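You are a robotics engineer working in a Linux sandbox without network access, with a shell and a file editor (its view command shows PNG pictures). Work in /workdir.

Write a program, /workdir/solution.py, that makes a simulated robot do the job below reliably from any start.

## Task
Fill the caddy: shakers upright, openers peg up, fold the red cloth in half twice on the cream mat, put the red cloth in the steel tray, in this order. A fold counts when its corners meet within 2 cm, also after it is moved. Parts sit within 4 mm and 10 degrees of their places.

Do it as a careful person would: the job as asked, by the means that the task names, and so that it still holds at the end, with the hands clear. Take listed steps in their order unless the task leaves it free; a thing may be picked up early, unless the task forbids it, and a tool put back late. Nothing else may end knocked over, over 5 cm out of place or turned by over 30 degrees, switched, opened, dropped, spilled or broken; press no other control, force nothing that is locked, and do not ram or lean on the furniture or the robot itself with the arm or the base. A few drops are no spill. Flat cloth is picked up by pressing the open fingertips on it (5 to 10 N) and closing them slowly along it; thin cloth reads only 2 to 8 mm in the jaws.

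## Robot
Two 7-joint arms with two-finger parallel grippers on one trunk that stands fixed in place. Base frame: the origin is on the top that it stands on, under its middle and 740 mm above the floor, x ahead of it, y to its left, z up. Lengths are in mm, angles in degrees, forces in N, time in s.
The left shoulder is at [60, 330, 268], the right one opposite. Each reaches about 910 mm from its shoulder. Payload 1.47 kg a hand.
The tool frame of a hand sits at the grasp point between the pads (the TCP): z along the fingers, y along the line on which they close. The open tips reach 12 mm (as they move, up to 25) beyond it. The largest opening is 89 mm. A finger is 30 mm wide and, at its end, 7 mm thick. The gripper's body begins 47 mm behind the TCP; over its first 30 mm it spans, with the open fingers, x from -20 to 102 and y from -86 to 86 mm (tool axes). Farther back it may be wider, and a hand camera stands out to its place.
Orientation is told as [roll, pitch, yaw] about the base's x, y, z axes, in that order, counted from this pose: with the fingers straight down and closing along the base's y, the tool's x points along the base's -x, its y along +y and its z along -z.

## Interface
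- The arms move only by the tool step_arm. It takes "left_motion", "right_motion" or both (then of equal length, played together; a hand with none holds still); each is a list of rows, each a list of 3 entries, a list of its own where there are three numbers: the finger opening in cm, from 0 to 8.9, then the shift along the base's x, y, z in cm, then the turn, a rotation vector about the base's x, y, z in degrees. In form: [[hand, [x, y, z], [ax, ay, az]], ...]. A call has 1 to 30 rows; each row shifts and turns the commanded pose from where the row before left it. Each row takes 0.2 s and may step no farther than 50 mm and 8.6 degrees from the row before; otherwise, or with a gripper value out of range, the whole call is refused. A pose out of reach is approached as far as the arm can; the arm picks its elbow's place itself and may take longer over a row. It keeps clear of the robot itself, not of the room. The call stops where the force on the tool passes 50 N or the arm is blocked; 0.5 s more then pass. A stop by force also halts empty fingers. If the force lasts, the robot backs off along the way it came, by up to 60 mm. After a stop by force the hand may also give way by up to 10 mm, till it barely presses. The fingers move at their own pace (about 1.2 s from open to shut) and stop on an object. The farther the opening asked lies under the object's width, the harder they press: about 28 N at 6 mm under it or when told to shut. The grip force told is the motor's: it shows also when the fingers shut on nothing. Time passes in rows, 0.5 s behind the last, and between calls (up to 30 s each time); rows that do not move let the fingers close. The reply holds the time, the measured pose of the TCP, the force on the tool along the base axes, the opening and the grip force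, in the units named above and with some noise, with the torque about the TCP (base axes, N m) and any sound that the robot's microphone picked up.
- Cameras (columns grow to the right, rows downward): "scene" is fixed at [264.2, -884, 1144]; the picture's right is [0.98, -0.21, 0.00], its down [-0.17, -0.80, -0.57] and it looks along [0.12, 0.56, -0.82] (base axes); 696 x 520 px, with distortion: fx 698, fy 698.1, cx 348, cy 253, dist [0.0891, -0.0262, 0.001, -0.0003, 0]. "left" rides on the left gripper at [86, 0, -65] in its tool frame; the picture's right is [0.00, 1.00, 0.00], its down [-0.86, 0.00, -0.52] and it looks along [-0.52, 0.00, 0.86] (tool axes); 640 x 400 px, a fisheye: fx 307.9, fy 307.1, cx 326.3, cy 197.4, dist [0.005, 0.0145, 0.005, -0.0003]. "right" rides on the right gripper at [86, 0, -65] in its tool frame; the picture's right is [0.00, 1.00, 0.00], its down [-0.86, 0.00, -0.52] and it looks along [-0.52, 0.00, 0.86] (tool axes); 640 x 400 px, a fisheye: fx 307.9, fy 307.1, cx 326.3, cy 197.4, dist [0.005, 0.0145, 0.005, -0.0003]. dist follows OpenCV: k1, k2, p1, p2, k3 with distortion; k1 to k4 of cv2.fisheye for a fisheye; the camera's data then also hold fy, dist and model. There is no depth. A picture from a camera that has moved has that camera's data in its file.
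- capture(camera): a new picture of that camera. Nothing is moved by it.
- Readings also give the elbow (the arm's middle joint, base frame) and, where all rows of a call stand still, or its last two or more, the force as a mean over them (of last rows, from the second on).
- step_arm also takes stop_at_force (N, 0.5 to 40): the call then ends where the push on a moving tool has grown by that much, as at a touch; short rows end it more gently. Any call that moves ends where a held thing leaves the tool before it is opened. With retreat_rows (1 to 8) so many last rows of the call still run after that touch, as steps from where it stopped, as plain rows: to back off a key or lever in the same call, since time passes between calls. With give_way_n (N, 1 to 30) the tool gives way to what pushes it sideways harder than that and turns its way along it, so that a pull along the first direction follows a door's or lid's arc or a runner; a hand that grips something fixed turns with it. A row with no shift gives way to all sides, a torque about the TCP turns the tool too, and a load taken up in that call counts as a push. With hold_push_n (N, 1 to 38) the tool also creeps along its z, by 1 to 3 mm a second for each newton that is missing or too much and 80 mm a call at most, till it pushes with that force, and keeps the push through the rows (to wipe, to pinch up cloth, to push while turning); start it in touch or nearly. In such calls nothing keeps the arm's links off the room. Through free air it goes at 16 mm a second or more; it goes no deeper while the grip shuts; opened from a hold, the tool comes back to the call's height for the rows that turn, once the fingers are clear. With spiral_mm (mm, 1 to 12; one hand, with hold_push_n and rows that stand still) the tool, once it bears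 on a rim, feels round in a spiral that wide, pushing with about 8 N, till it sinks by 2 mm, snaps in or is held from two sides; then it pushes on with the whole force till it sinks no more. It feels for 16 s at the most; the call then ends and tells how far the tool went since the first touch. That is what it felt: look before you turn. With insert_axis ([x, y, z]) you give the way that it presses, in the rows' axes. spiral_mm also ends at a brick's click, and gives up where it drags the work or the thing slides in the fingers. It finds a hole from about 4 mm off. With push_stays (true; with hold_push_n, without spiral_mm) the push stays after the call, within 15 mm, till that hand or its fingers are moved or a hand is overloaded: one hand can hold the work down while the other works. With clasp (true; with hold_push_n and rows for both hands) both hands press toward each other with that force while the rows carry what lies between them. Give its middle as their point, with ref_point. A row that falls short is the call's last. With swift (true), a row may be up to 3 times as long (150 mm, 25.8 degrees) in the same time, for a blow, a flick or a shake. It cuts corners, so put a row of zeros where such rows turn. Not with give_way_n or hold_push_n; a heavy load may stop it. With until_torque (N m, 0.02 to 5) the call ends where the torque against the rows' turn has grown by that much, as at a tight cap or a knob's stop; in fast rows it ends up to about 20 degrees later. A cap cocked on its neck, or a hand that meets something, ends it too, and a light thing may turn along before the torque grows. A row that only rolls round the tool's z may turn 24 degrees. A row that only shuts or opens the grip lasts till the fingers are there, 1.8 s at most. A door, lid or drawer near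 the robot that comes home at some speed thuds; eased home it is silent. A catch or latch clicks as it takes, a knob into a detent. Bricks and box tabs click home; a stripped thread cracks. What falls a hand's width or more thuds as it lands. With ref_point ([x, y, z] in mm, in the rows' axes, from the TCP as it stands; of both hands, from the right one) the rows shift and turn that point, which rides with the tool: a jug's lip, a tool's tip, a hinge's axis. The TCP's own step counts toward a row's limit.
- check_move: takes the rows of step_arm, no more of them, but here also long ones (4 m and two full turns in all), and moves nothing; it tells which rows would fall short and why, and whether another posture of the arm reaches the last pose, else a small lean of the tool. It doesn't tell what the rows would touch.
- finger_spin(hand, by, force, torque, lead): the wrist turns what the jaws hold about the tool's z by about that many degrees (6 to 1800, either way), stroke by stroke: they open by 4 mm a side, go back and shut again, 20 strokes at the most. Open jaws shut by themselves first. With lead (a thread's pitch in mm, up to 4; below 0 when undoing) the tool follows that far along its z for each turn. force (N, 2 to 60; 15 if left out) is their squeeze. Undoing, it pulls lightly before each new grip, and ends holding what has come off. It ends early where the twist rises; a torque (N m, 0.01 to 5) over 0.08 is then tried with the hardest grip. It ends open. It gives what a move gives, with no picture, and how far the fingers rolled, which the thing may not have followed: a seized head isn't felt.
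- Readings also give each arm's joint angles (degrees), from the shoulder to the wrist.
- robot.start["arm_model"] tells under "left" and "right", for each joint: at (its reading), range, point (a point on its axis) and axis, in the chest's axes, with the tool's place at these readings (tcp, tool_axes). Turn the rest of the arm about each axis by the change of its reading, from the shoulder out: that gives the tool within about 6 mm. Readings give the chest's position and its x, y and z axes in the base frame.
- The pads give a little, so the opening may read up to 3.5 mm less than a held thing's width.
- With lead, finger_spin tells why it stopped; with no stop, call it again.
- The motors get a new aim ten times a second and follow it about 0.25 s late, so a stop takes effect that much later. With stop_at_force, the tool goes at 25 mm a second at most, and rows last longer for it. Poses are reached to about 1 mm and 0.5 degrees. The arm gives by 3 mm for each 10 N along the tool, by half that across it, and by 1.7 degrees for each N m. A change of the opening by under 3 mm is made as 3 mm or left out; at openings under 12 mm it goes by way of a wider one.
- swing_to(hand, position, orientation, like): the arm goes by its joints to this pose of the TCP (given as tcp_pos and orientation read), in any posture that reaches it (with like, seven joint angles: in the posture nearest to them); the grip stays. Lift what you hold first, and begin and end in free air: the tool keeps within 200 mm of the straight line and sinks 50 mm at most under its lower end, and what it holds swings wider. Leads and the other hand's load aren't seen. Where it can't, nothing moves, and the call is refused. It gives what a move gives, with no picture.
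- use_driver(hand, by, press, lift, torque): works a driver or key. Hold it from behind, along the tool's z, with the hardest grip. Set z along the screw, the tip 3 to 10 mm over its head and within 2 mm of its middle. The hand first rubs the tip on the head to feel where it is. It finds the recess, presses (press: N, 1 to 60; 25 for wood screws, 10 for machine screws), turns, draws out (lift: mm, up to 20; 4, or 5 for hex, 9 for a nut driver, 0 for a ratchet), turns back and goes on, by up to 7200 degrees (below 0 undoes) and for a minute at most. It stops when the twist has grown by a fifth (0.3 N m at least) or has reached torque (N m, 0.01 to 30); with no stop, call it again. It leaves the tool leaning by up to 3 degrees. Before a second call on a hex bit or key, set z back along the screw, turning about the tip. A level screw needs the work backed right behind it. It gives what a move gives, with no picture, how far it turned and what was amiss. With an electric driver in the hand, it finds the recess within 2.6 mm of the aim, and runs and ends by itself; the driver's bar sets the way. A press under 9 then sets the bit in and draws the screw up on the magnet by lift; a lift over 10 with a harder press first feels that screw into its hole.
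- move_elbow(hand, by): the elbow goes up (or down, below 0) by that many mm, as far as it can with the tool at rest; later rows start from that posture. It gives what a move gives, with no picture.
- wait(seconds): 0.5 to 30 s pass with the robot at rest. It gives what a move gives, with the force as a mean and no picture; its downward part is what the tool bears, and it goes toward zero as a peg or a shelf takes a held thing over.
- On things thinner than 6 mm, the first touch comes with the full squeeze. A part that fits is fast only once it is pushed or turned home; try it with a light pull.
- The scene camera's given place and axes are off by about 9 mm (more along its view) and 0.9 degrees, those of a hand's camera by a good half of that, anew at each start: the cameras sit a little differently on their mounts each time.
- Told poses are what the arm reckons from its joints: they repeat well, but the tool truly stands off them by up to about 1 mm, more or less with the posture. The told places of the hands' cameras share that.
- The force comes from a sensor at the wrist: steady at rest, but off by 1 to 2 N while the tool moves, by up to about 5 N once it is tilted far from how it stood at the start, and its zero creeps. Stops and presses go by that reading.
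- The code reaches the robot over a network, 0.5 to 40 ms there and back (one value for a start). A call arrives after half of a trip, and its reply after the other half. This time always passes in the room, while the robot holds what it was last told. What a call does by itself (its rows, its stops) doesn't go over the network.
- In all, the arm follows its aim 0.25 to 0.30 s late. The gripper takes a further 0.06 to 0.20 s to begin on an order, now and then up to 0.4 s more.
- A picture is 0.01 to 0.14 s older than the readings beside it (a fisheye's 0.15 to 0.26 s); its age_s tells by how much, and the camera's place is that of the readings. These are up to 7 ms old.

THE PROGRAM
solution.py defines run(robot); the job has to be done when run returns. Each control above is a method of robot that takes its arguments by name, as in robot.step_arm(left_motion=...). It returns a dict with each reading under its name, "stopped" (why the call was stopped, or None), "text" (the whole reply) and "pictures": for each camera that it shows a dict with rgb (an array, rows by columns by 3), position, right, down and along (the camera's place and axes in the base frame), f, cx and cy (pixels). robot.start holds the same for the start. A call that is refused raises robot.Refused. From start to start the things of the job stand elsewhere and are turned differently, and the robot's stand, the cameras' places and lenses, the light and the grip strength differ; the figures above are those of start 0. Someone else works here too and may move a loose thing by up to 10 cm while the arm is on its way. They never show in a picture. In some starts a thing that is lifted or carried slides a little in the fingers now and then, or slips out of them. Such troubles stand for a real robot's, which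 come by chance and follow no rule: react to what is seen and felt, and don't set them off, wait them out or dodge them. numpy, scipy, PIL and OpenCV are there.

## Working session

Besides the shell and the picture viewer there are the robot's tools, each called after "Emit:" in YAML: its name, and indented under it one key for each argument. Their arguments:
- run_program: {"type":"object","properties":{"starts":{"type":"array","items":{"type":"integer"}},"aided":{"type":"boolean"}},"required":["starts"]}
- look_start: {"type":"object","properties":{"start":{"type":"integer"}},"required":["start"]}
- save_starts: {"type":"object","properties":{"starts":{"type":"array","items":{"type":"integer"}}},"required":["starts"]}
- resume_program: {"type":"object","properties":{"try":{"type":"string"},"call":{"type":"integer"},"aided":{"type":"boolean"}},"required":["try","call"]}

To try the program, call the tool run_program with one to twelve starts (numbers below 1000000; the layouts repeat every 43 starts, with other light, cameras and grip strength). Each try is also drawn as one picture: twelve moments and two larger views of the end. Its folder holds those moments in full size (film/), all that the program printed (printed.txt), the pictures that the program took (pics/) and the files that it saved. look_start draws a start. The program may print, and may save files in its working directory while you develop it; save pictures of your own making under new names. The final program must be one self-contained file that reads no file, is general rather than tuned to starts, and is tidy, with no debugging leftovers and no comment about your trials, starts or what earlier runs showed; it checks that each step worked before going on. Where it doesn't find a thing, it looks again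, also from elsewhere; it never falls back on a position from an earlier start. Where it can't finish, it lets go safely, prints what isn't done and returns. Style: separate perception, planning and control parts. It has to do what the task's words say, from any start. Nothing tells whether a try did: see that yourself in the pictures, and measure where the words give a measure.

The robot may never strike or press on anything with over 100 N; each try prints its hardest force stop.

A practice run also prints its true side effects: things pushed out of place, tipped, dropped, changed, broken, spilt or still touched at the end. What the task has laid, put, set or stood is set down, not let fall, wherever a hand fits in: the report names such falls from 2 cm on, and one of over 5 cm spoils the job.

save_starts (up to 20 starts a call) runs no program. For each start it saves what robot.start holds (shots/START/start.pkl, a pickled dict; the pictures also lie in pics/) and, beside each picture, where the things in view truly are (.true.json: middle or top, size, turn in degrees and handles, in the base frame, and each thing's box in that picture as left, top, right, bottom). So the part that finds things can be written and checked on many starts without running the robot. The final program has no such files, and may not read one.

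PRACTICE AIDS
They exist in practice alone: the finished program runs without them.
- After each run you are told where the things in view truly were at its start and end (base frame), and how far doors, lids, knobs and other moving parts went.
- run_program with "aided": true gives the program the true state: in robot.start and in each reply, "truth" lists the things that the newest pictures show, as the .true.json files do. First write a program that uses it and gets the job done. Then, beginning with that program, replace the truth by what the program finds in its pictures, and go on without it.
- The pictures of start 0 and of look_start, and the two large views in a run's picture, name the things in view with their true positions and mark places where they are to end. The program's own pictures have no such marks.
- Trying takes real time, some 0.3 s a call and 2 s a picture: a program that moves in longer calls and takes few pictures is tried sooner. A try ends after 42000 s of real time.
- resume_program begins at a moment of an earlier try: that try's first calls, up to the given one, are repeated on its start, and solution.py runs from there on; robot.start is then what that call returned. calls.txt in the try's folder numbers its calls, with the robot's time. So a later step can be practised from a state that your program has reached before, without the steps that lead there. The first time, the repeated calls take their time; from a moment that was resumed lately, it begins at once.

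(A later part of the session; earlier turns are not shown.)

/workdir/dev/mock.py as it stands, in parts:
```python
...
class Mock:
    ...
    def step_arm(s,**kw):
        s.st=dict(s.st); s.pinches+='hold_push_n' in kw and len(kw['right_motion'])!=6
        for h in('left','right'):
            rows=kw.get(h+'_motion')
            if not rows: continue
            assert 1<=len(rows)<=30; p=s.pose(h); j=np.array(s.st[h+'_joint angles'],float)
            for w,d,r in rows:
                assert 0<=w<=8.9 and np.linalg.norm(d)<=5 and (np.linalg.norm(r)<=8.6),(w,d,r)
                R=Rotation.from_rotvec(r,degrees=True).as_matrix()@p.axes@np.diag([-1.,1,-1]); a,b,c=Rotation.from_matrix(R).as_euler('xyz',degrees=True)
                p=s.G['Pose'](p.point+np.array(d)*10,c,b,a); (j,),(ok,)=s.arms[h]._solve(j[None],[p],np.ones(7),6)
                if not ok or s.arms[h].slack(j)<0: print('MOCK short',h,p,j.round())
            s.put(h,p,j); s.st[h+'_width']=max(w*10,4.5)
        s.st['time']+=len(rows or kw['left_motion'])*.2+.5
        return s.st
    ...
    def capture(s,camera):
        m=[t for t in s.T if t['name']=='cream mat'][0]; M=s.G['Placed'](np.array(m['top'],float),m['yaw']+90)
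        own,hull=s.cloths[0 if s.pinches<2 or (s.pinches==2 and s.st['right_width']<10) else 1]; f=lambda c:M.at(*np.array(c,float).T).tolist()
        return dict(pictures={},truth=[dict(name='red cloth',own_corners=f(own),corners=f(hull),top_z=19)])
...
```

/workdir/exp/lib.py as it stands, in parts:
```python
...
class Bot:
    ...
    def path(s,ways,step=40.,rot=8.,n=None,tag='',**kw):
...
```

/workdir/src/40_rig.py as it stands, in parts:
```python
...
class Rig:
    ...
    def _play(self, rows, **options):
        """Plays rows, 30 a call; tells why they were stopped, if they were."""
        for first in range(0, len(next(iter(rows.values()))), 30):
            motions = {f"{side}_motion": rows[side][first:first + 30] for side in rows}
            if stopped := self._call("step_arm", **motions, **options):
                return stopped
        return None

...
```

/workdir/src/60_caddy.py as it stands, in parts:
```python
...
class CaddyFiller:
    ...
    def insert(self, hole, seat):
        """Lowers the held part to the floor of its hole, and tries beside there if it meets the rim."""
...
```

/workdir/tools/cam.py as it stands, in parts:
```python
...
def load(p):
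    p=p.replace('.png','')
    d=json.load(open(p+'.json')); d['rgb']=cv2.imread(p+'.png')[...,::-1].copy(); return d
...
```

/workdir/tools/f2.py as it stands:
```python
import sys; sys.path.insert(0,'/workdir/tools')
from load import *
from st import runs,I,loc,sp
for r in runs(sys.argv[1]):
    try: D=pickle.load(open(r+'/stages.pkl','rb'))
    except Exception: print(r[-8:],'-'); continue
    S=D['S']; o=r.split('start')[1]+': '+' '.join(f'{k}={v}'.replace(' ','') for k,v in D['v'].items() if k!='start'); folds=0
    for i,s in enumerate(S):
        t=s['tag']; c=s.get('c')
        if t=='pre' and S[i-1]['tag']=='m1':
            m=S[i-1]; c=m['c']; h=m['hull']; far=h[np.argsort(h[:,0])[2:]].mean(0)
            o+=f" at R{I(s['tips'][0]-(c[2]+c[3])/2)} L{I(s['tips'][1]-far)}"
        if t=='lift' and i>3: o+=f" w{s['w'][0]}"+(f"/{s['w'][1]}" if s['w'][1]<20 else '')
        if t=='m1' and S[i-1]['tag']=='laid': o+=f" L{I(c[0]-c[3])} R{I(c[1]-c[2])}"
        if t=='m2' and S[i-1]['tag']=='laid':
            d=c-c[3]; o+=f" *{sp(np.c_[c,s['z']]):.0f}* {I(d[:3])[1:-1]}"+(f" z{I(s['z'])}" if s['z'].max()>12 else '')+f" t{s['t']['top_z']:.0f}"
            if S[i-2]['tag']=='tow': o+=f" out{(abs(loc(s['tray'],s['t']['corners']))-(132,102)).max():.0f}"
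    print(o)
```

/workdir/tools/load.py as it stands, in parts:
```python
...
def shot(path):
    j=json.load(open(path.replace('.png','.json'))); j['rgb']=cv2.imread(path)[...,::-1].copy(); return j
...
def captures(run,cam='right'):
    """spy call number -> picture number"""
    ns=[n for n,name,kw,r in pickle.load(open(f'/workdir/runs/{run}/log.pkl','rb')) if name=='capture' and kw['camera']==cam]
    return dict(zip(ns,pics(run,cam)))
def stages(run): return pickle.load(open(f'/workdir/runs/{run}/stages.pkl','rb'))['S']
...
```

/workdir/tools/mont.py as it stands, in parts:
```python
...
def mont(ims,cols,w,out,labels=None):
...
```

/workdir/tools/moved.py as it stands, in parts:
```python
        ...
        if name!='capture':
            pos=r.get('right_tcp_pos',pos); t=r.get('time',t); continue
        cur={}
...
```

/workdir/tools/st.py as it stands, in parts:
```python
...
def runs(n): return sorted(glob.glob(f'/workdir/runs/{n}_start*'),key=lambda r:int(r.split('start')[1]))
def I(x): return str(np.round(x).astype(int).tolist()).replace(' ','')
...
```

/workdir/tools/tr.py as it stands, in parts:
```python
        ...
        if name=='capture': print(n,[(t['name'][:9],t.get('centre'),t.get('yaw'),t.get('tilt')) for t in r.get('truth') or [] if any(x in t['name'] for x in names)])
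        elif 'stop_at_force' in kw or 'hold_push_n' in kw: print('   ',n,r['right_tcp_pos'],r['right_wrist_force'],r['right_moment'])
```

Emit:
run_program:
  starts: [0,1,2,3,4,5,9,12,13,14,22,23]
  aided: true

```text
start 0: the program ran to its end; ended at 211 s after 95 calls; force stops 0; side effects: none; picture: runs/026_start0/film.png
truly, at the start (base frame, mm): stall caddy middle [351.0, -336.0, 16.0], turned 4.0 degrees; salt shaker middle [154.0, -274.0, 37.0], turned -149.0 degrees; peg opener middle [370.0, -247.0, 9.0], turned -87.0 degrees; mint shaker middle [161.0, -161.0, 37.0], turned 70.0 degrees; peg opener middle [403.0, -177.0, 9.0], turned -82.0 degrees; spice shaker middle [289.0, -251.0, 37.0], turned -92.0 degrees; red cloth middle [421.0, 21.0, 5.0], its own corners [[228.0, 172.0, 5.0], [223.0, -110.0, 6.0], [605.0, -123.0, 5.0], [611.0, 159.0, 5.0]], 100% lying open; cream mat top [429.0, 30.0, 4.0], turned -90.0 degrees; tray top [640.0, -266.0, 4.0], turned -3.0 degrees; steel tray middle [640.0, -266.0, 10.0], turned -3.0 degrees
truly, at the end (base frame, mm): stall caddy middle [351.0, -336.0, 16.0], turned 4.0 degrees; salt shaker middle [154.0, -274.0, 37.0], turned -149.0 degrees; peg opener middle [370.0, -247.0, 9.0], turned -87.0 degrees; mint shaker middle [161.0, -161.0, 37.0], turned 70.0 degrees; peg opener middle [403.0, -177.0, 9.0], turned -82.0 degrees; spice shaker middle [289.0, -251.0, 37.0], turned -92.0 degrees; red cloth middle [514.0, 11.0, 11.0], its own corners [[371.0, 56.0, 5.0], [400.0, 37.0, 5.0], [583.0, 78.0, 5.0], [536.0, 143.0, 6.0]], 38% lying open; cream mat top [429.0, 30.0, 4.0], turned -90.0 degrees; tray top [640.0, -266.0, 4.0], turned -3.0 degrees; steel tray middle [640.0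, -266.0, 10.0], turned -3.0 degrees
! Trying again, because the fingers did not catch the cloth.
!! <run_path>.Failure: the right hand fell short of its goal

start 1: the program ran to its end; ended at 188 s after 81 calls; force stops 0; side effects: none; picture: runs/026_start1/film.png
truly, at the start (base frame, mm): stall caddy middle [322.0, -334.0, 16.0], turned -3.0 degrees; salt shaker middle [288.0, -253.0, 37.0], turned -118.0 degrees; peg opener middle [238.0, -163.0, 9.0], turned -92.0 degrees; mint shaker middle [418.0, -244.0, 37.0], turned 16.0 degrees; peg opener middle [349.0, -166.0, 9.0], turned -93.0 degrees; spice shaker middle [129.0, -212.0, 37.0], turned -145.0 degrees; red cloth middle [430.0, 30.0, 5.0], its own corners [[235.0, 179.0, 5.0], [233.0, -104.0, 6.0], [616.0, -113.0, 5.0], [619.0, 170.0, 5.0]], 100% lying open; cream mat top [429.0, 30.0, 4.0], turned -90.0 degrees; tray top [629.0, -257.0, 4.0], turned 0.0 degrees; steel tray middle [629.0, -257.0, 10.0], turned 0.0 degrees
truly, at the end (base frame, mm): stall caddy middle [322.0, -334.0, 16.0], turned -3.0 degrees; salt shaker middle [288.0, -253.0, 37.0], turned -118.0 degrees; peg opener middle [238.0, -163.0, 9.0], turned -92.0 degrees; mint shaker middle [418.0, -244.0, 37.0], turned 16.0 degrees; peg opener middle [349.0, -166.0, 9.0], turned -93.0 degrees; spice shaker middle [129.0, -212.0, 37.0], turned -145.0 degrees; red cloth middle [641.0, -245.0, 9.0], its own corners [[551.0, -181.0, 9.0], [530.0, -212.0, 5.0], [562.0, -171.0, 5.0], [551.0, -172.0, 7.0]], 28% lying open; cream mat top [429.0, 30.0, 4.0], turned -90.0 degrees; tray top [629.0, -257.0, 4.0], turned 0.0 degrees; steel tray middle [629.0, -257.0, 10.0], turned 0.0 degrees
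Done 187.5

start 2: the program ran to its end; ended at 176 s after 73 calls; force stops 0; side effects: none; picture: runs/026_start2/film.png
truly, at the start (base frame, mm): stall caddy middle [295.0, -385.0, 16.0], turned -4.0 degrees; salt shaker middle [130.0, -99.0, 37.0], turned -132.0 degrees; peg opener middle [217.0, -232.0, 9.0], turned -117.0 degrees; mint shaker middle [334.0, -289.0, 37.0], turned -165.0 degrees; peg opener middle [366.0, -221.0, 9.0], turned -91.0 degrees; spice shaker middle [399.0, -289.0, 37.0], turned -68.0 degrees; red cloth middle [445.0, -18.0, 5.0], its own corners [[251.0, 132.0, 5.0], [248.0, -150.0, 6.0], [630.0, -161.0, 5.0], [634.0, 121.0, 5.0]], 100% lying open; cream mat top [429.0, -20.0, 4.0], turned -90.0 degrees; tray top [645.0, -325.0, 4.0], turned 1.0 degrees; steel tray middle [645.0, -325.0, 10.0], turned 1.0 degrees
truly, at the end (base frame, mm): stall caddy middle [295.0, -385.0, 16.0], turned -4.0 degrees; salt shaker middle [130.0, -99.0, 37.0], turned -132.0 degrees; peg opener middle [217.0, -232.0, 9.0], turned -117.0 degrees; mint shaker middle [334.0, -289.0, 37.0], turned -165.0 degrees; peg opener middle [366.0, -221.0, 9.0], turned -91.0 degrees; spice shaker middle [399.0, -289.0, 37.0], turned -68.0 degrees; red cloth middle [513.0, -3.0, 14.0], its own corners [[374.0, 46.0, 5.0], [388.0, 42.0, 5.0], [578.0, -8.0, 5.0], [561.0, 126.0, 16.0]], 37% lying open; cream mat top [429.0, -20.0, 4.0], turned -90.0 degrees; tray top [645.0, -325.0, 4.0], turned 1.0 degrees; steel tray middle [645.0, -325.0, 10.0], turned 1.0 degrees
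!! <run_path>.Failure: the cloth did not fold again: it lies askew

start 3: the program ran to its end; ended at 195 s after 89 calls; force stops 0; side effects: sk tray tipped; sk tray on the floor; picture: runs/026_start3/film.png
truly, at the start (base frame, mm): stall caddy middle [332.0, -344.0, 16.0], turned 3.0 degrees; salt shaker middle [126.0, -203.0, 37.0], turned -54.0 degrees; peg opener middle [261.0, -190.0, 9.0], turned -82.0 degrees; mint shaker middle [296.0, -244.0, 37.0], turned -131.0 degrees; peg opener middle [383.0, -172.0, 9.0], turned -97.0 degrees; spice shaker middle [426.0, -235.0, 37.0], turned -107.0 degrees; red cloth middle [430.0, 30.0, 5.0], its own corners [[235.0, 179.0, 5.0], [233.0, -104.0, 6.0], [616.0, -113.0, 5.0], [619.0, 170.0, 5.0]], 100% lying open; cream mat top [429.0, 30.0, 4.0], turned -90.0 degrees; tray top [629.0, -257.0, 4.0], turned 0.0 degrees; steel tray middle [629.0, -257.0, 10.0], turned 0.0 degrees
truly, at the end (base frame, mm): stall caddy middle [332.0, -344.0, 16.0], turned 3.0 degrees; salt shaker middle [126.0, -203.0, 37.0], turned -54.0 degrees; peg opener middle [261.0, -190.0, 9.0], turned -82.0 degrees; mint shaker middle [296.0, -244.0, 37.0], turned -131.0 degrees; peg opener middle [383.0, -172.0, 9.0], turned -97.0 degrees; spice shaker middle [426.0, -235.0, 37.0], turned -107.0 degrees; red cloth middle [645.0, -267.0, 7.0], its own corners [[532.0, -209.0, 1.0], [554.0, -220.0, 1.0], [567.0, -206.0, 2.0], [545.0, -205.0, 3.0]], 27% lying open; cream mat top [429.0, 30.0, 4.0], turned -90.0 degrees; tray top [611.0, -876.0, -724.0], turned 34.0 degrees
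Done 195.2

start 4: the program ran to its end; ended at 175 s after 76 calls; force stops 0; side effects: none; picture: runs/026_start4/film.png
truly, at the start (base frame, mm): stall caddy middle [479.0, -384.0, 16.0], turned 43.0 degrees; salt shaker middle [402.0, -335.0, 37.0], turned 124.0 degrees; peg opener middle [371.0, -293.0, 9.0], turned -46.0 degrees; mint shaker middle [524.0, -204.0, 37.0], turned -132.0 degrees; peg opener middle [462.0, -198.0, 9.0], turned -44.0 degrees; spice shaker middle [288.0, -362.0, 37.0], turned -140.0 degrees; red cloth middle [354.0, -28.0, 5.0], its own corners [[110.0, -61.0, 5.0], [309.0, -262.0, 6.0], [586.0, 3.0, 5.0], [388.0, 204.0, 5.0]], 100% lying open; cream mat top [353.0, -29.0, 4.0], turned -45.0 degrees; tray top [697.0, -90.0, 4.0], turned 45.0 degrees; steel tray middle [697.0, -90.0, 10.0], turned 45.0 degrees
truly, at the end (base frame, mm): stall caddy middle [479.0, -384.0, 16.0], turned 43.0 degrees; salt shaker middle [402.0, -335.0, 37.0], turned 124.0 degrees; peg opener middle [371.0, -293.0, 9.0], turned -46.0 degrees; mint shaker middle [524.0, -204.0, 37.0], turned -132.0 degrees; peg opener middle [462.0, -198.0, 9.0], turned -44.0 degrees; spice shaker middle [288.0, -362.0, 37.0], turned -140.0 degrees; red cloth middle [389.0, -8.0, 11.0], its own corners [[268.0, -26.0, 6.0], [304.0, -38.0, 5.0], [302.0, -39.0, 5.0], [270.0, -21.0, 6.0]], 28% lying open; cream mat top [353.0, -29.0, 4.0], turned -45.0 degrees; tray top [697.0, -90.0, 4.0], turned 45.0 degrees; steel tray middle [697.0, -90.0, 10.0], turned 45.0 degrees
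!! <run_path>.Failure: the cloth did not fold again: it lies askew

start 5: the program ran to its end; ended at 195 s after 84 calls; force stops 0; side effects: none; picture: runs/026_start5/film.png
truly, at the start (base frame, mm): stall caddy middle [278.0, -395.0, 16.0], turned 0.0 degrees; salt shaker middle [130.0, -250.0, 37.0], turned 118.0 degrees; peg opener middle [213.0, -218.0, 9.0], turned -86.0 degrees; mint shaker middle [313.0, -308.0, 37.0], turned -99.0 degrees; peg opener middle [383.0, -227.0, 9.0], turned -86.0 degrees; spice shaker middle [376.0, -291.0, 37.0], turned -57.0 degrees; red cloth middle [387.0, -27.0, 5.0], its own corners [[194.0, 124.0, 5.0], [189.0, -159.0, 6.0], [572.0, -171.0, 5.0], [577.0, 111.0, 5.0]], 100% lying open; cream mat top [379.0, -20.0, 4.0], turned -90.0 degrees; tray top [586.0, -312.0, 4.0], turned 1.0 degrees; steel tray middle [586.0, -312.0, 10.0], turned 1.0 degrees
truly, at the end (base frame, mm): stall caddy middle [278.0, -395.0, 16.0], turned 0.0 degrees; salt shaker middle [130.0, -250.0, 37.0], turned 118.0 degrees; peg opener middle [213.0, -218.0, 9.0], turned -86.0 degrees; mint shaker middle [313.0, -308.0, 37.0], turned -99.0 degrees; peg opener middle [383.0, -227.0, 9.0], turned -86.0 degrees; spice shaker middle [376.0, -291.0, 37.0], turned -57.0 degrees; red cloth middle [621.0, -305.0, 10.0], its own corners [[528.0, -237.0, 6.0], [519.0, -271.0, 5.0], [548.0, -222.0, 5.0], [531.0, -236.0, 5.0]], 28% lying open; cream mat top [379.0, -20.0, 4.0], turned -90.0 degrees; tray top [586.0, -312.0, 4.0], turned 1.0 degrees; steel tray middle [586.0, -312.0, 10.0], turned 1.0 degrees
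Done 194.9

start 9: the program ran to its end; ended at 252 s after 123 calls; force stops 0; side effects: sk tray tipped; sk tray on the floor; picture: runs/026_start9/film.png
truly, at the start (base frame, mm): stall caddy middle [467.0, -364.0, 16.0], turned 45.0 degrees; salt shaker middle [385.0, -312.0, 37.0], turned -106.0 degrees; peg opener middle [289.0, -312.0, 9.0], turned -55.0 degrees; mint shaker middle [224.0, -370.0, 37.0], turned 53.0 degrees; peg opener middle [401.0, -196.0, 9.0], turned -41.0 degrees; spice shaker middle [481.0, -222.0, 37.0], turned 101.0 degrees; red cloth middle [275.0, -38.0, 5.0], its own corners [[31.0, -64.0, 5.0], [224.0, -270.0, 6.0], [507.0, -13.0, 5.0], [315.0, 193.0, 5.0]], 100% lying open; cream mat top [282.0, -29.0, 4.0], turned -45.0 degrees; tray top [634.0, -94.0, 4.0], turned 44.0 degrees; steel tray middle [634.0, -94.0, 10.0], turned 44.0 degrees
truly, at the end (base frame, mm): stall caddy middle [467.0, -364.0, 16.0], turned 45.0 degrees; salt shaker middle [385.0, -312.0, 37.0], turned -106.0 degrees; peg opener middle [289.0, -312.0, 9.0], turned -55.0 degrees; mint shaker middle [224.0, -370.0, 37.0], turned 53.0 degrees; peg opener middle [401.0, -196.0, 9.0], turned -41.0 degrees; spice shaker middle [481.0, -222.0, 37.0], turned 101.0 degrees; red cloth middle [655.0, -110.0, 11.0], its own corners [[538.0, -151.0, 1.0], [580.0, -153.0, 1.0], [577.0, -154.0, 1.0], [545.0, -139.0, 1.0]], 25% lying open; cream mat top [282.0, -29.0, 4.0], turned -45.0 degrees; tray top [915.0, -408.0, -724.0], turned 6.0 degrees
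! Trying again, because the fingers did not catch the cloth.
! Trying again, because the hands cannot get at the cloth.
! Trying again, because the hands cannot get at the cloth.
! Trying again, because the hands cannot get at the cloth.
!! <run_path>.Failure: the cloth did not get into the tray

start 12: the program ran to its end; ended at 176 s after 74 calls; force stops 0; side effects: none; picture: runs/026_start12/film.png
truly, at the start (base frame, mm): stall caddy middle [421.0, -384.0, 16.0], turned 37.0 degrees; salt shaker middle [223.0, -331.0, 37.0], turned -115.0 degrees; peg opener middle [307.0, -285.0, 9.0], turned -51.0 degrees; mint shaker middle [310.0, -354.0, 37.0], turned 38.0 degrees; peg opener middle [399.0, -234.0, 9.0], turned -46.0 degrees; spice shaker middle [478.0, -192.0, 37.0], turned -29.0 degrees; red cloth middle [276.0, -45.0, 5.0], its own corners [[33.0, -82.0, 5.0], [235.0, -279.0, 6.0], [507.0, -10.0, 5.0], [306.0, 187.0, 5.0]], 100% lying open; cream mat top [282.0, -29.0, 4.0], turned -45.0 degrees; tray top [627.0, -90.0, 4.0], turned 45.0 degrees; steel tray middle [627.0, -90.0, 10.0], turned 45.0 degrees
truly, at the end (base frame, mm): stall caddy middle [421.0, -384.0, 16.0], turned 37.0 degrees; salt shaker middle [223.0, -331.0, 37.0], turned -115.0 degrees; peg opener middle [307.0, -285.0, 9.0], turned -51.0 degrees; mint shaker middle [310.0, -354.0, 37.0], turned 38.0 degrees; peg opener middle [399.0, -234.0, 9.0], turned -46.0 degrees; spice shaker middle [478.0, -192.0, 37.0], turned -29.0 degrees; red cloth middle [354.0, 57.0, 16.0], its own corners [[219.0, -3.0, 5.0], [249.0, -7.0, 5.0], [402.0, 72.0, 5.0], [302.0, 200.0, 6.0]], 38% lying open; cream mat top [282.0, -29.0, 4.0], turned -45.0 degrees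; tray top [627.0, -90.0, 4.0], turned 45.0 degrees; steel tray middle [627.0, -90.0, 10.0], turned 45.0 degrees
!! <run_path>.Failure: the cloth did not fold again: it lies askew

start 13: the program ran to its end; ended at 272 s after 125 calls; force stops 0; side effects: none; picture: runs/026_start13/film.png
truly, at the start (base frame, mm): stall caddy middle [468.0, -302.0, 16.0], turned 45.0 degrees; salt shaker middle [402.0, -210.0, 37.0], turned -121.0 degrees; peg opener middle [309.0, -224.0, 9.0], turned -45.0 degrees; mint shaker middle [304.0, -319.0, 37.0], turned 150.0 degrees; peg opener middle [377.0, -152.0, 9.0], turned -54.0 degrees; spice shaker middle [480.0, -178.0, 37.0], turned 49.0 degrees; red cloth middle [297.0, 48.0, 5.0], its own corners [[55.0, 10.0, 5.0], [258.0, -186.0, 6.0], [528.0, 84.0, 5.0], [326.0, 281.0, 5.0]], 100% lying open; cream mat top [282.0, 42.0, 4.0], turned -45.0 degrees; tray top [645.0, -20.0, 4.0], turned 42.0 degrees; steel tray middle [645.0, -20.0, 10.0], turned 42.0 degrees
truly, at the end (base frame, mm): stall caddy middle [468.0, -302.0, 16.0], turned 45.0 degrees; salt shaker middle [402.0, -210.0, 37.0], turned -121.0 degrees; peg opener middle [309.0, -224.0, 9.0], turned -45.0 degrees; mint shaker middle [304.0, -319.0, 37.0], turned 150.0 degrees; peg opener middle [377.0, -152.0, 9.0], turned -54.0 degrees; spice shaker middle [480.0, -178.0, 37.0], turned 49.0 degrees; red cloth middle [369.0, 116.0, 15.0], its own corners [[238.0, 51.0, 6.0], [248.0, 57.0, 5.0], [384.0, 127.0, 5.0], [341.0, 273.0, 16.0]], 35% lying open; cream mat top [282.0, 42.0, 4.0], turned -45.0 degrees; tray top [645.0, -20.0, 4.0], turned 42.0 degrees; steel tray middle [645.0, -20.0, 10.0], turned 42.0 degrees
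! Trying again, because a move was stopped: stopped in row 3 (right hand): the held thing left the tool; the commanded pose is now the measured one.
! Trying again, because the fingers did not catch the cloth.
!! <run_path>.Failure: the cloth did not fold again: it lies askew

start 14: the program ran to its end; ended at 208 s after 100 calls; force stops 0; side effects: none; picture: runs/026_start14/film.png
truly, at the start (base frame, mm): stall caddy middle [275.0, -341.0, 16.0], turned -4.0 degrees; salt shaker middle [131.0, -183.0, 37.0], turned 93.0 degrees; peg opener middle [237.0, -190.0, 9.0], turned -88.0 degrees; mint shaker middle [123.0, -12.0, 37.0], turned -44.0 degrees; peg opener middle [357.0, -197.0, 9.0], turned -112.0 degrees; spice shaker middle [231.0, -244.0, 37.0], turned 91.0 degrees; red cloth middle [380.0, 30.0, 5.0], its own corners [[185.0, 179.0, 5.0], [183.0, -104.0, 6.0], [566.0, -113.0, 5.0], [569.0, 170.0, 5.0]], 100% lying open; cream mat top [379.0, 30.0, 4.0], turned -90.0 degrees; tray top [588.0, -276.0, 4.0], turned 0.0 degrees; steel tray middle [588.0, -276.0, 10.0], turned 0.0 degrees
truly, at the end (base frame, mm): stall caddy middle [275.0, -341.0, 16.0], turned -4.0 degrees; salt shaker middle [131.0, -183.0, 37.0], turned 93.0 degrees; peg opener middle [237.0, -190.0, 9.0], turned -88.0 degrees; peg opener middle [357.0, -197.0, 9.0], turned -112.0 degrees; spice shaker middle [231.0, -244.0, 37.0], turned 91.0 degrees; red cloth middle [605.0, -281.0, 10.0], its own corners [[497.0, -209.0, 5.0], [516.0, -240.0, 5.0], [532.0, -232.0, 6.0], [507.0, -199.0, 6.0]], 29% lying open; cream mat top [379.0, 30.0, 4.0], turned -90.0 degrees; tray top [593.0, -290.0, 4.0], turned 2.0 degrees; steel tray middle [593.0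, -290.0, 10.0], turned 2.0 degrees
Done 208.2

start 22: the program ran to its end; ended at 185 s after 81 calls; force stops 0; side effects: none; picture: runs/026_start22/film.png
truly, at the start (base frame, mm): stall caddy middle [293.0, -438.0, 16.0], turned -171.0 degrees; salt shaker middle [312.0, -320.0, 37.0], turned -100.0 degrees; peg opener middle [250.0, -263.0, 9.0], turned -92.0 degrees; mint shaker middle [205.0, -329.0, 37.0], turned 113.0 degrees; peg opener middle [394.0, -271.0, 9.0], turned -86.0 degrees; spice shaker middle [410.0, -333.0, 37.0], turned -110.0 degrees; red cloth middle [424.0, -65.0, 5.0], its own corners [[224.0, 76.0, 5.0], [233.0, -206.0, 6.0], [615.0, -200.0, 5.0], [607.0, 82.0, 5.0]], 100% lying open; cream mat top [429.0, -70.0, 4.0], turned -90.0 degrees; tray top [616.0, -355.0, 4.0], turned 0.0 degrees
truly, at the end (base frame, mm): stall caddy middle [293.0, -438.0, 16.0], turned -171.0 degrees; salt shaker middle [312.0, -320.0, 37.0], turned -100.0 degrees; peg opener middle [250.0, -263.0, 9.0], turned -92.0 degrees; mint shaker middle [205.0, -329.0, 37.0], turned 113.0 degrees; peg opener middle [394.0, -271.0, 9.0], turned -86.0 degrees; spice shaker middle [410.0, -333.0, 37.0], turned -110.0 degrees; red cloth middle [514.0, -19.0, 12.0], its own corners [[374.0, 23.0, 5.0], [391.0, 22.0, 5.0], [590.0, 12.0, 5.0], [532.0, 111.0, 13.0]], 39% lying open; cream mat top [429.0, -70.0, 4.0], turned -90.0 degrees; tray top [616.0, -355.0, 4.0], turned 0.0 degrees; steel tray middle [616.0, -355.0, 10.0], turned 0.0 degrees
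!! <run_path>.Failure: the cloth did not fold again: it lies askew

start 23: the program ran to its end; ended at 205 s after 95 calls; force stops 0; side effects: none; picture: runs/026_start23/film.png
truly, at the start (base frame, mm): stall caddy middle [326.0, -426.0, 16.0], turned -125.0 degrees; salt shaker middle [386.0, -224.0, 37.0], turned -179.0 degrees; peg opener middle [308.0, -266.0, 9.0], turned -45.0 degrees; mint shaker middle [516.0, -197.0, 37.0], turned 107.0 degrees; peg opener middle [392.0, -137.0, 9.0], turned -42.0 degrees; spice shaker middle [440.0, -181.0, 37.0], turned -36.0 degrees; red cloth middle [301.0, 47.0, 5.0], its own corners [[59.0, 8.0, 5.0], [263.0, -188.0, 6.0], [532.0, 84.0, 5.0], [329.0, 280.0, 5.0]], 100% lying open; cream mat top [282.0, 42.0, 4.0], turned -45.0 degrees; tray top [620.0, -51.0, 4.0], turned 45.0 degrees; steel tray middle [620.0, -51.0, 10.0], turned 45.0 degrees
truly, at the end (base frame, mm): stall caddy middle [326.0, -426.0, 16.0], turned -125.0 degrees; salt shaker middle [386.0, -224.0, 37.0], turned -179.0 degrees; peg opener middle [308.0, -266.0, 9.0], turned -45.0 degrees; mint shaker middle [516.0, -197.0, 37.0], turned 107.0 degrees; peg opener middle [392.0, -137.0, 9.0], turned -42.0 degrees; spice shaker middle [440.0, -181.0, 37.0], turned -36.0 degrees; red cloth middle [312.0, 73.0, 8.0], its own corners [[156.0, 114.0, 7.0], [307.0, -78.0, 7.0], [329.0, -82.0, 5.0], [164.0, 114.0, 5.0]], 47% lying open; cream mat top [282.0, 42.0, 4.0], turned -45.0 degrees; tray top [620.0, -51.0, 4.0], turned 45.0 degrees; steel tray middle [620.0, -51.0, 10.0], turned 45.0 degrees
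! Trying again, because the fingers did not catch the cloth.
! Trying again, because the fingers did not catch the cloth.
!! <run_path>.Failure: the cloth did not fold again: it lies askew
```

```bash
cd /workdir; python3 tools/f2.py 026
```

```text
0: h=(3,2,20) p=(36,5) l=(-12,0) L[-9,4] R[-6,4] at R[5,0] L[-1,2] w0.0/2.1 w1.5/2.1
1: h=(3,-2,20) p=(36,5) l=(3,0) L[-9,5] R[-7,4] at R[6,4] L[-17,4] w3.1/2.3 *38* [-4,-4],[8,-37],[12,-33] t46 w3.6 *52* [0,-9],[-21,-40],[11,1] t36 out-17
2: h=(3,-6,20) p=(44,7) l=(-12,0) L[-11,3] R[-6,2] at R[6,6] L[1,-1] w2.7/2.0 *211* [-187,-80],[-173,-84],[17,-134] z[5,5,5,16] t48
3: h=(3,2,20) p=(44,7) l=(3,0) L[-11,4] R[-7,3] at R[4,-2] L[-15,-1] w3.6/8.0 *41* [-10,-2],[17,-17],[31,-4] t37 w4.8 *35* [-13,-4],[9,-15],[22,-1] t34 out-20
4: h=(3,-2,20) p=(44,7) l=(-12,0) L[-11,3] R[-6,1] at R[6,1] L[1,-3] w3.6/2.0 *38* [-5,-2],[12,-36],[10,-35] t45
5: h=(3,-6,20) p=(44,7) l=(3,0) L[-11,3] R[-6,3] at R[9,8] L[-13,2] w3.3/2.4 *60* [-8,3],[-7,-33],[18,21] t44 w3.6 *57* [-3,-1],[-12,-35],[17,14] t41 out-3
9: h=(3,2,20) p=(36,5) l=(3,0) L[-9,6] R[-6,4] at R[7,1] L[-12,-1] w0.3/1.2 w4.9/2.3 *44* [-14,0],[4,-40],[2,-37] t44 w3.5 *42* [-13,-4],[15,-35],[12,-33] t57 out10
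12: h=(3,-2,20) p=(36,5) l=(-12,0) L[-9,4] R[-6,4] at R[5,4] L[-1,-2] w2.8/2.0 *219* [-202,-85],[-184,-109],[-20,-161] t49
13: h=(3,-6,20) p=(36,5) l=(3,0) L[-6,5] R[-6,5] at R[5,13] L[-16,4] w0.0/2.4 w2.0/2.4 *245* [-230,-83],[-219,-86],[-73,-133] z[6,5,5,16] t46
14: h=(3,2,20) p=(44,7) l=(-12,0) L[-10,3] R[-7,3] at R[6,-1] L[2,-1] w3.4/1.9 *51* [-13,-5],[22,-42],[23,-32] t40 w6.5 *42* [-10,-10],[9,-41],[25,-33] t45 out-19
22: h=(3,-2,20) p=(44,7) l=(3,0) L[-10,6] R[-9,4] at R[9,7] L[-13,3] w2.8/7.6 *216* [-159,-87],[-142,-88],[57,-99] z[5,5,5,13] t45
23: h=(3,-6,20) p=(36,5) l=(-12,0) L[-10,6] R[-8,4] at R[8,10] L[-1,-2] w0.8/1.9 w2.4/0.8
```

```bash
cd /workdir; cat > tools/f3.py <<'E'
import sys; sys.path.insert(0,'/workdir/tools')
from load import *
from st import runs,I
for r in runs(sys.argv[1]):
    S=pickle.load(open(r+'/stages.pkl','rb'))['S']; o=r.split('start')[1]+':'
    second=False
    for i,s in enumerate(S):
        if s['tag']=='m1': second=True; m=s
        if s['tag']=='m2': break
        if second and s['tag']=='lift' and 'c' in s: o+=f" lift dy{I((s['c']-m['c'])[:,1])}"
        if second and s['tag']=='top' and 'c' in s: o+=f" topz{I(s['z'])}"
        if second and s['tag']=='laid' and 'c' in s: o+=f" laid y{I(s['c'][:,1]-s['tips'][0][1])}"
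    print(o)
E
python3 tools/f3.py 026; python3 tools/f3.py 025
```

```text
0: lift dy[-10,-6,0,-11]
1: lift dy[-27,28,30,-21] topz[45,45,38,39] laid y[119,84,89,122]
2: lift dy[-22,28,20,-15] topz[45,41,5,1] laid y[122,118,66,202]
3: lift dy[-34,24,25,-33] topz[47,46,39,40] laid y[121,106,119,122]
4: lift dy[-29,28,28,-29] topz[44,41,39,40] laid y[123,87,89,124]
5: lift dy[-21,32,22,-23] topz[57,51,23,54] laid y[119,83,136,116]
9: lift dy[-9,3,7,-6]
12: lift dy[-26,25,-3,-16] topz[42,40,5,1] laid y[122,98,46,205]
13:
14: lift dy[-32,22,24,-31] topz[45,41,41,42] laid y[123,82,91,124]
22: lift dy[-26,25,17,-15] topz[42,38,5,3] laid y[121,120,109,208]
23: lift dy[0,4,3,1]Traceback (most recent call last):
  File "/workdir/tools/f3.py", line 5, in <module>
    S=pickle.load(open(r+'/stages.pkl','rb'))['S']; o=r.split('start')[1]+':'
                  ~~~~^^^^^^^^^^^^^^^^^^^^^^
FileNotFoundError: [Errno 2] No such file or directory: '/workdir/runs/025_start0/stages.pkl'
```

View /workdir/runs/026_start3/film.png

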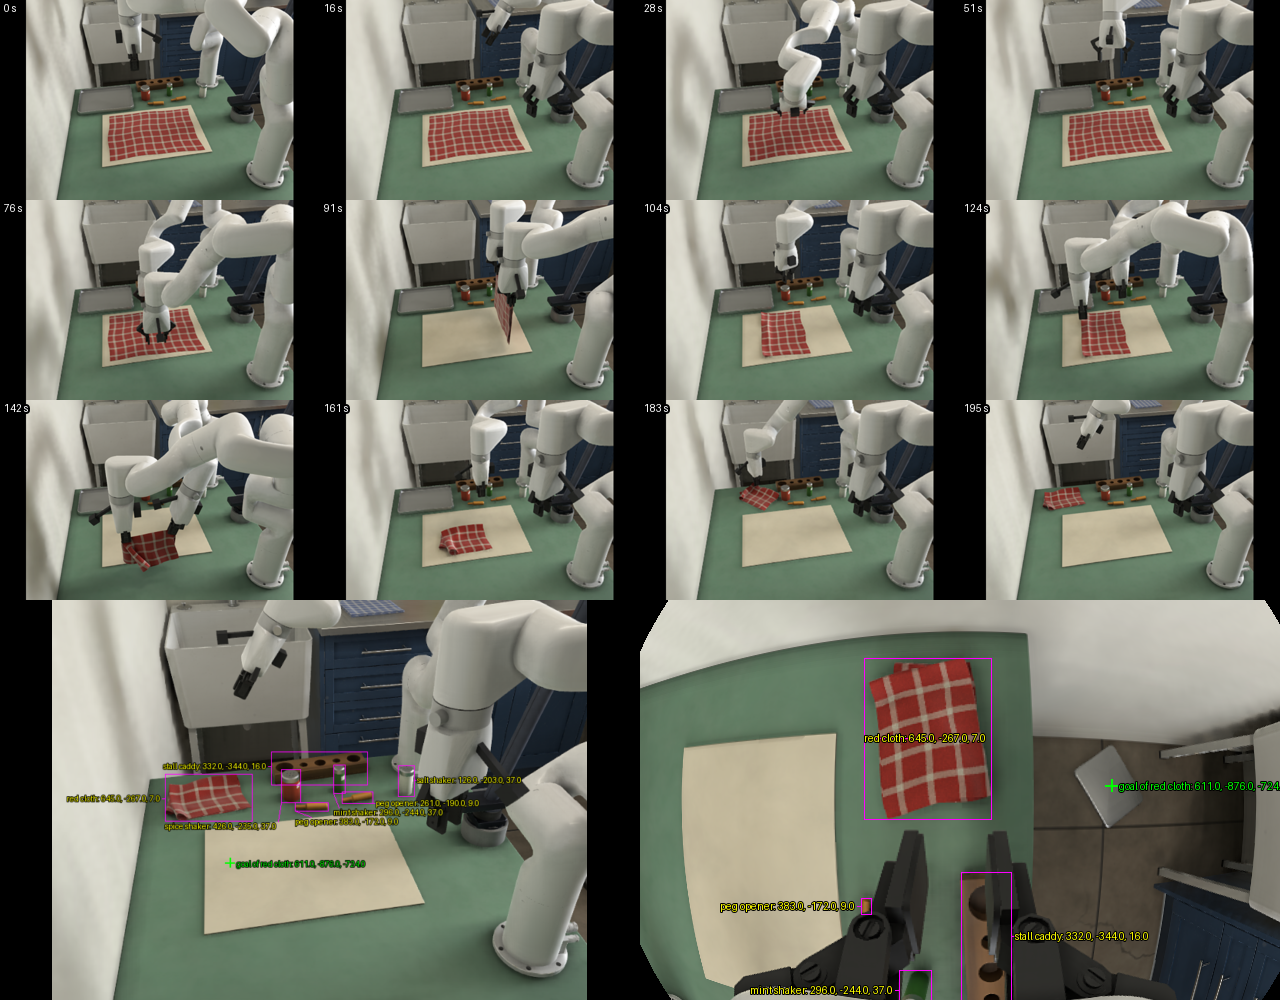

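```bash
cd /workdir; cat tools/mont.py | head -20; for s in 3 9 14 1 5; do python3 - $s <<'E'
import sys; sys.path.insert(0,'/workdir/tools')
from load import *
s=sys.argv[1]; run=f'026_start{s}'
L=pickle.load(open(f'runs/{run}/log.pkl','rb')); S=stages(run)
t=[x for x in S if x['tag']=='tow'][0]; i=S.index(t)
print(s,'lift w',S[i-1]['w'][0],'pose',{k:np.round(v).tolist() for k,v in t['poses'][0].items()})
for n,name,kw,r in L:
    if S[i-2]['n']<n<=t['n'] and name=='step_arm': print('  ',n,len(kw['right_motion']),r.get('right_tcp_pos'),r.get('right_wrist_force'),r.get('right_width'))
c=captures(run); print('  pics',[c[n] for n in c if S[i-3]['n']<=n<=t['n']+8])
E
done; ls runs/026_start3/film
```

```text
import sys,cv2,numpy as np
def mont(ims,cols,w,out,labels=None):
    r=[]
    for i,im in enumerate(ims):
        h=int(im.shape[0]*w/im.shape[1]); im=cv2.resize(im,(w,h),interpolation=cv2.INTER_AREA if w<im.shape[1] else cv2.INTER_CUBIC)
        if labels: cv2.putText(im,str(labels[i]),(4,16),0,0.5,(0,255,255),1)
        r.append(im)
    H=max(i.shape[0] for i in r)
    r=[np.pad(i,((0,H-i.shape[0]),(0,0),(0,0))) for i in r]
    while len(r)%cols: r.append(np.zeros_like(r[0]))
    cv2.imwrite(out,np.vstack([np.hstack(r[i:i+cols]) for i in range(0,len(r),cols)]))
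if __name__=='__main__':
    out,cols,w=sys.argv[1],int(sys.argv[2]),int(sys.argv[3]); f=sys.argv[4:]
    mont([cv2.imread(x) for x in f],cols,w,out,['/'.join(x.split('/')[-3:]).replace('/pics','').replace('.png','')[-34:] for x in f])
3 lift w 4.8 pose {'point': [568.0, -347.0, 60.0], 'yaw': 201.0, 'tilt': 1.0, 'roll': 0.0}
   75 17 [535.7, 32.1, 38.1] [1.5, -0.3, 7.2] 6.4
   76 2 [535.4, 32.5, 38.3] [1.1, -0.5, 7.6] 5.2
   77 3 [532.6, 30.9, 52.5] [-0.1, -0.2, -0.3] 4.8
   79 19 [567.9, -347.1, 59.7] [0.1, 0.1, -0.2] 4.4
  pics [86, 90, 95, 98, 100, 105]
9 lift w 3.5 pose {'point': [646.0, -198.0, 60.0], 'yaw': 245.0, 'tilt': 10.0, 'roll': 13.0}
   104 17 [425.0, 13.0, 36.1] [1.0, -0.1, 5.8] 4.1
   105 2 [424.7, 13.0, 36.1] [1.0, 0.1, 4.8] 4.1
   106 3 [423.3, 12.0, 52.8] [0.1, 0.2, -0.1] 3.5
   108 14 [645.5, -198.3, 59.5] [-0.2, 0.4, -0.5] 3.5
  pics [121, 125, 130, 133, 135, 142]
14 lift w 6.5 pose {'point': [527.0, -363.0, 60.0], 'yaw': 201.0, 'tilt': -0.0, 'roll': 0.0}
   85 17 [481.9, 22.7, 38.1] [1.2, -0.9, 9.2] 8.0
   86 2 [482.5, 23.6, 39.0] [0.0, -0.3, 10.4] 7.2
   87 3 [479.5, 21.2, 52.9] [-0.3, 0.5, 0.5] 6.5
   89 18 [526.8, -363.3, 59.5] [-0.2, 0.2, 0.2] 6.1
  pics [97, 101, 106, 109, 111, 116]
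1 lift w 3.6 pose {'point': [572.0, -344.0, 60.0], 'yaw': 205.0, 'tilt': 2.0, 'roll': 1.0}
   69 17 [527.8, -57.3, 33.1] [0.0, -0.5, 4.1] 4.4
   70 2 [527.4, -56.4, 32.9] [-0.9, -0.2, 5.5] 3.6
   71 3 [527.0, -58.2, 50.8] [-0.4, 0.2, 0.2] 3.6
   73 14 [571.9, -344.1, 59.8] [-0.8, -0.1, -0.3] 3.6
  pics [81, 84, 90, 92, 94, 100]
5 lift w 3.6 pose {'point': [530.0, -398.0, 61.0], 'yaw': 202.0, 'tilt': 0.0, 'roll': -0.0}
   72 17 [485.0, -37.5, 32.3] [0.2, -1.2, 5.3] 3.9
   73 2 [485.1, -37.5, 32.4] [-0.3, -1.0, 5.1] 3.9
   74 3 [483.3, -38.7, 49.0] [-0.5, 0.0, -0.6] 3.6
   76 16 [530.3, -398.5, 60.7] [-0.4, 0.1, -0.3] 3.6
  pics [83, 86, 92, 94, 97, 102]
00_0s.png
01_16s.png
02_28s.png
03_51s.png
04_76s.png
05_91s.png
06_104s.png
07_124s.png
08_142s.png
09_161s.png
10_183s.png
11_195s.png
```

```bash
cd /workdir; python3 tools/mont.py view/a.png 3 480 runs/026_start3/pics/{090,095,098}_right.png runs/026_start9/pics/{125,130,133}_right.png runs/026_start14/pics/{101,106,109}_right.png; grep -n "steel tray" -A0 runs/026_start3/out.txt | head -3; python3 - <<'E'
import sys; sys.path.insert(0,'/workdir/tools')
from load import *
L=pickle.load(open('runs/026_start3/log.pkl','rb'))
import json
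t=json.load(open(glob.glob('shots/3/**/*scene.true.json',recursive=True)[0])); t=t if isinstance(t,list) else t['things']
print([x for x in t if 'tray' in x['name']])
E
```

```text
[{'name': 'tray', 'top': [629.0, -257.0, 4.0], 'size': [264.0, 204.0], 'yaw': 0.0}, {'name': 'steel tray', 'centre': [629.0, -257.0, 10.0], 'size': [270.0, 210.0, 20.0], 'yaw': 0.0, 'tilt': 0, 'foot_top_z': [0.0, 20.0], 'box': [134, 220, 280, 299]}]
```

View /workdir/view/a.png

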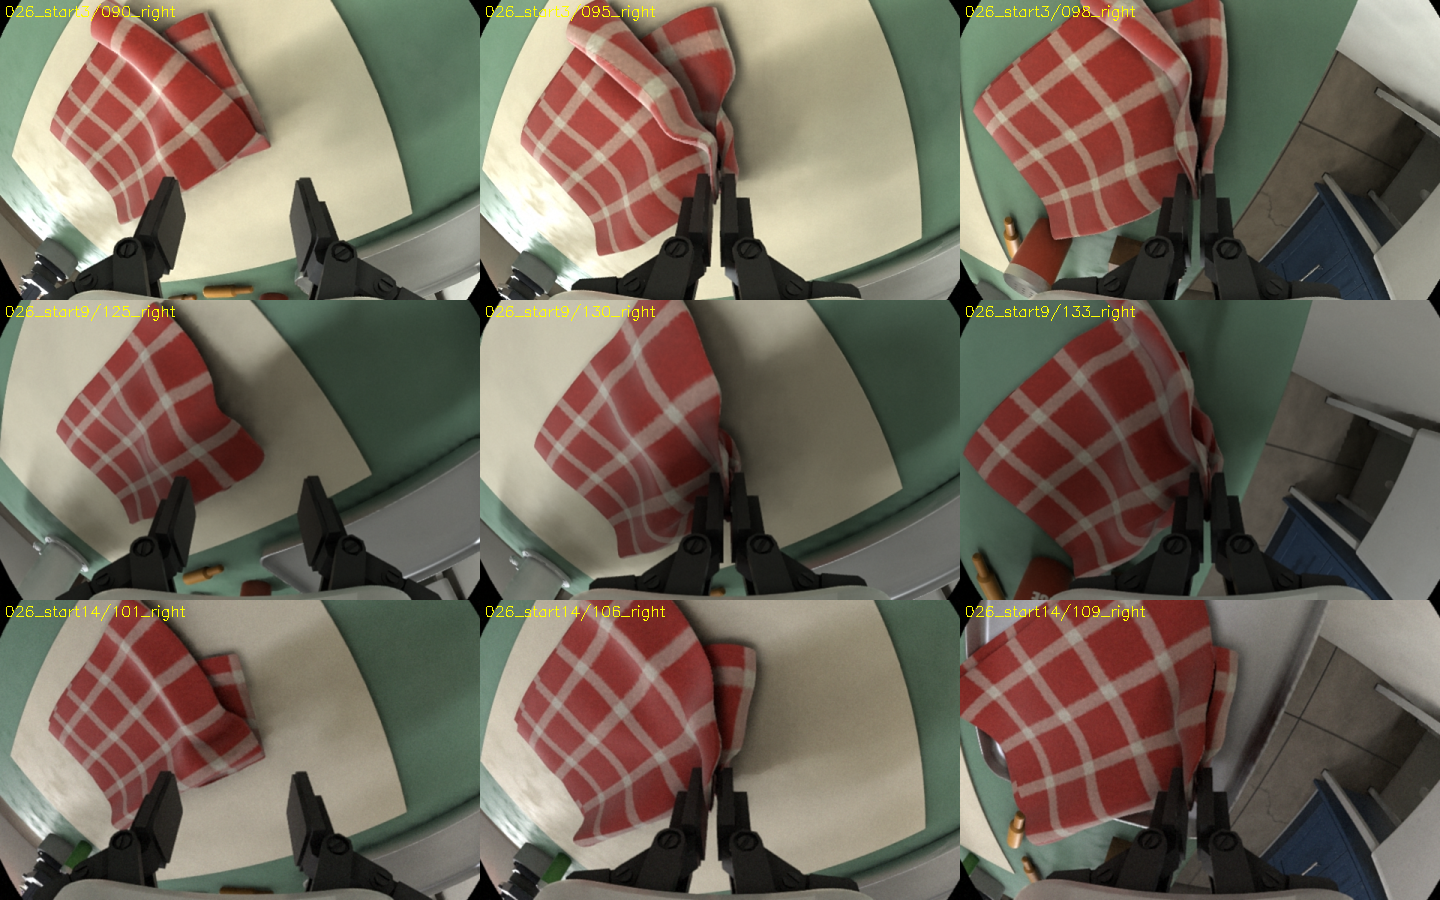

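```bash
cd /workdir; python3 - <<'E'
import sys; sys.path.insert(0,'/workdir/tools')
from load import *
from mont import mont
ims=[];lab=[]
for s in (3,14,9):
    run=f'026_start{s}'; S=stages(run); tops=[x for x in S if x['tag']=='top']; t=tops[-1]
    for cam in ('scene','right'):
        c=captures(run,cam); n=c[max(n for n in c if n<=t['n'])]; im=cv2.imread(f'runs/{run}/pics/{n:03d}_{cam}.png')
        if cam=='scene':
            p=shot(f'runs/{run}/pics/{n:03d}_scene.png'); d=np.array(t['poses'][0]['point'])+(60,0,-70)-np.array(p['position']); 
            u,v=[int(p[k]+p['f']*d@np.array(p[a])/(d@np.array(p['along']))) for k,a in (('cx','right'),('cy','down'))]
            im=np.pad(im,((200,200),(200,200),(0,0)))[v+200-75:v+200+75,u+200-120:u+200+120]
        ims.append(im); lab.append(f'{s} top {cam}')
    l=[x for x in S if x['tag']=='laid'][1]; c=captures(run); ims.append(cv2.imread(f"runs/{run}/pics/{c[max(n for n in c if n<=l['n'])]:03d}_right.png")); lab.append('laid')
    print(s,np.c_[t['c']-t['tips'][0],t['z']].round().tolist(), (t['tips'][1]-t['tips'][0]).round())
mont(ims,3,480,'view/a.png',lab)
E
```

```text
3 [[-29.0, 12.0, 47.0], [-12.0, -8.0, 46.0], [-3.0, 4.0, 39.0], [-17.0, 7.0, 40.0]] [158.   2.]
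14 [[-22.0, 27.0, 45.0], [0.0, 0.0, 41.0], [3.0, 2.0, 41.0], [-13.0, 28.0, 42.0]] [173.   1.]
9 [[-16.0, 24.0, 41.0], [-5.0, -14.0, 39.0], [-10.0, -13.0, 37.0], [-8.0, 25.0, 38.0]] [153.   1.]
```

View /workdir/view/a.png

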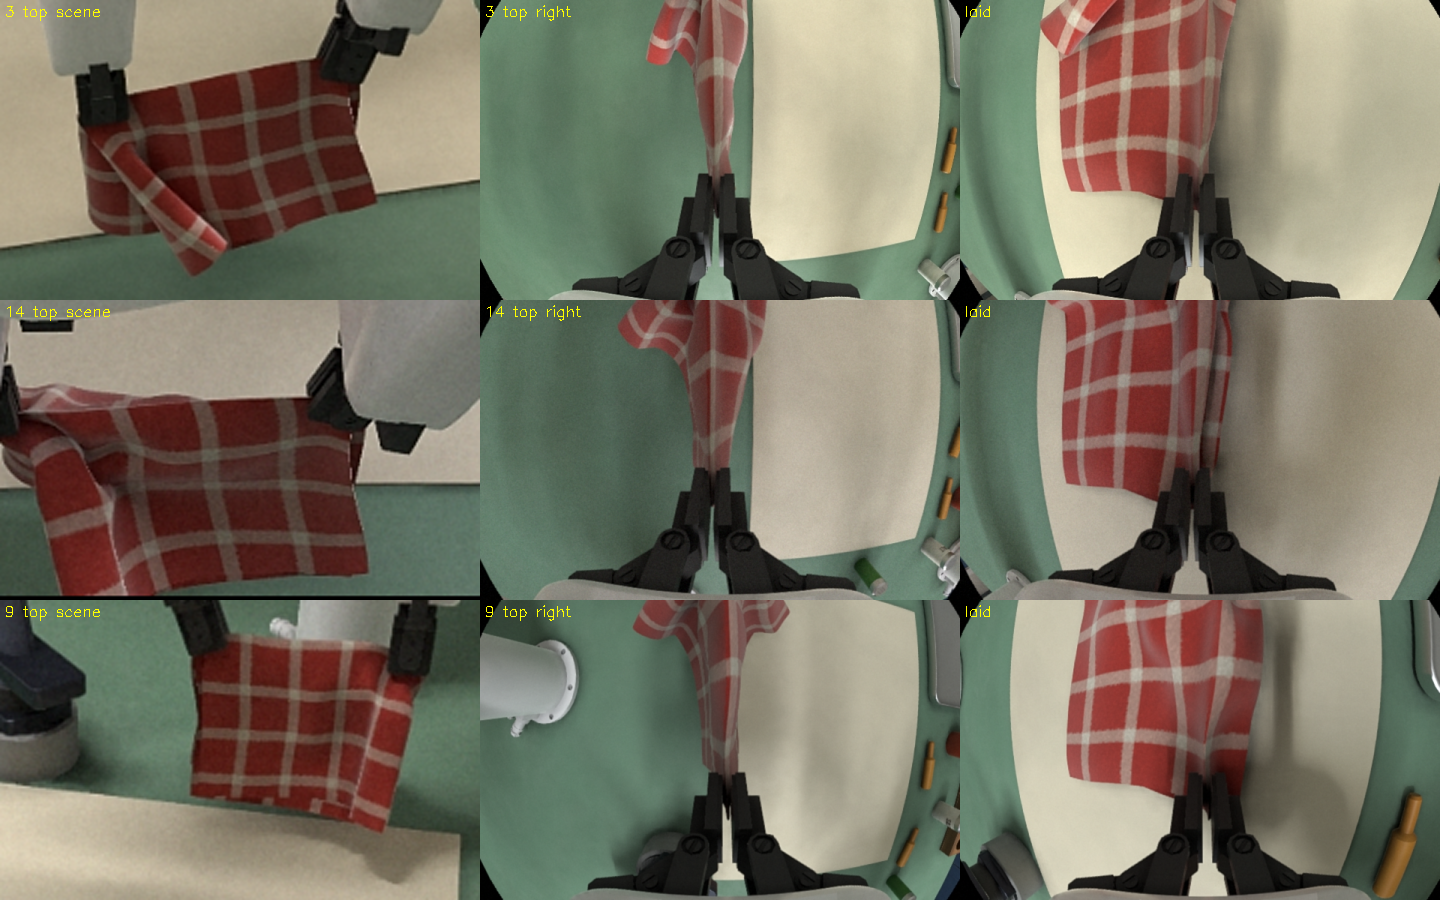

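```bash
cd /workdir; ls exp/old4*; cp src/37_fold.py exp/old5_37_fold.py; cp src/70_cloth.py exp/old5_70_cloth.py; cp dev/r3.py exp/old5_r3.py; sed -n 1,125p exp/old4_37*.py; grep -n "def plan_" -A22 exp/old4_37*.py | sed -n '/plan_first\|plan_second\|plan_fold/,$p' | cut -d- -f2- | head -60; sed -n '/def approach/,/def find_tray/p' exp/old4_70*.py; sed -n '/^SCENE\|def smooth/,$p' exp/old4_r3.py | head -40
```

```text
exp/old4_cloth.py
exp/old4_fold.py
exp/old4_r3.pysed: can't read exp/old4_37*.py: No such file or directory
grep: exp/old4_37*.py: No such file or directory
sed: can't read exp/old4_70*.py: No such file or directory
```

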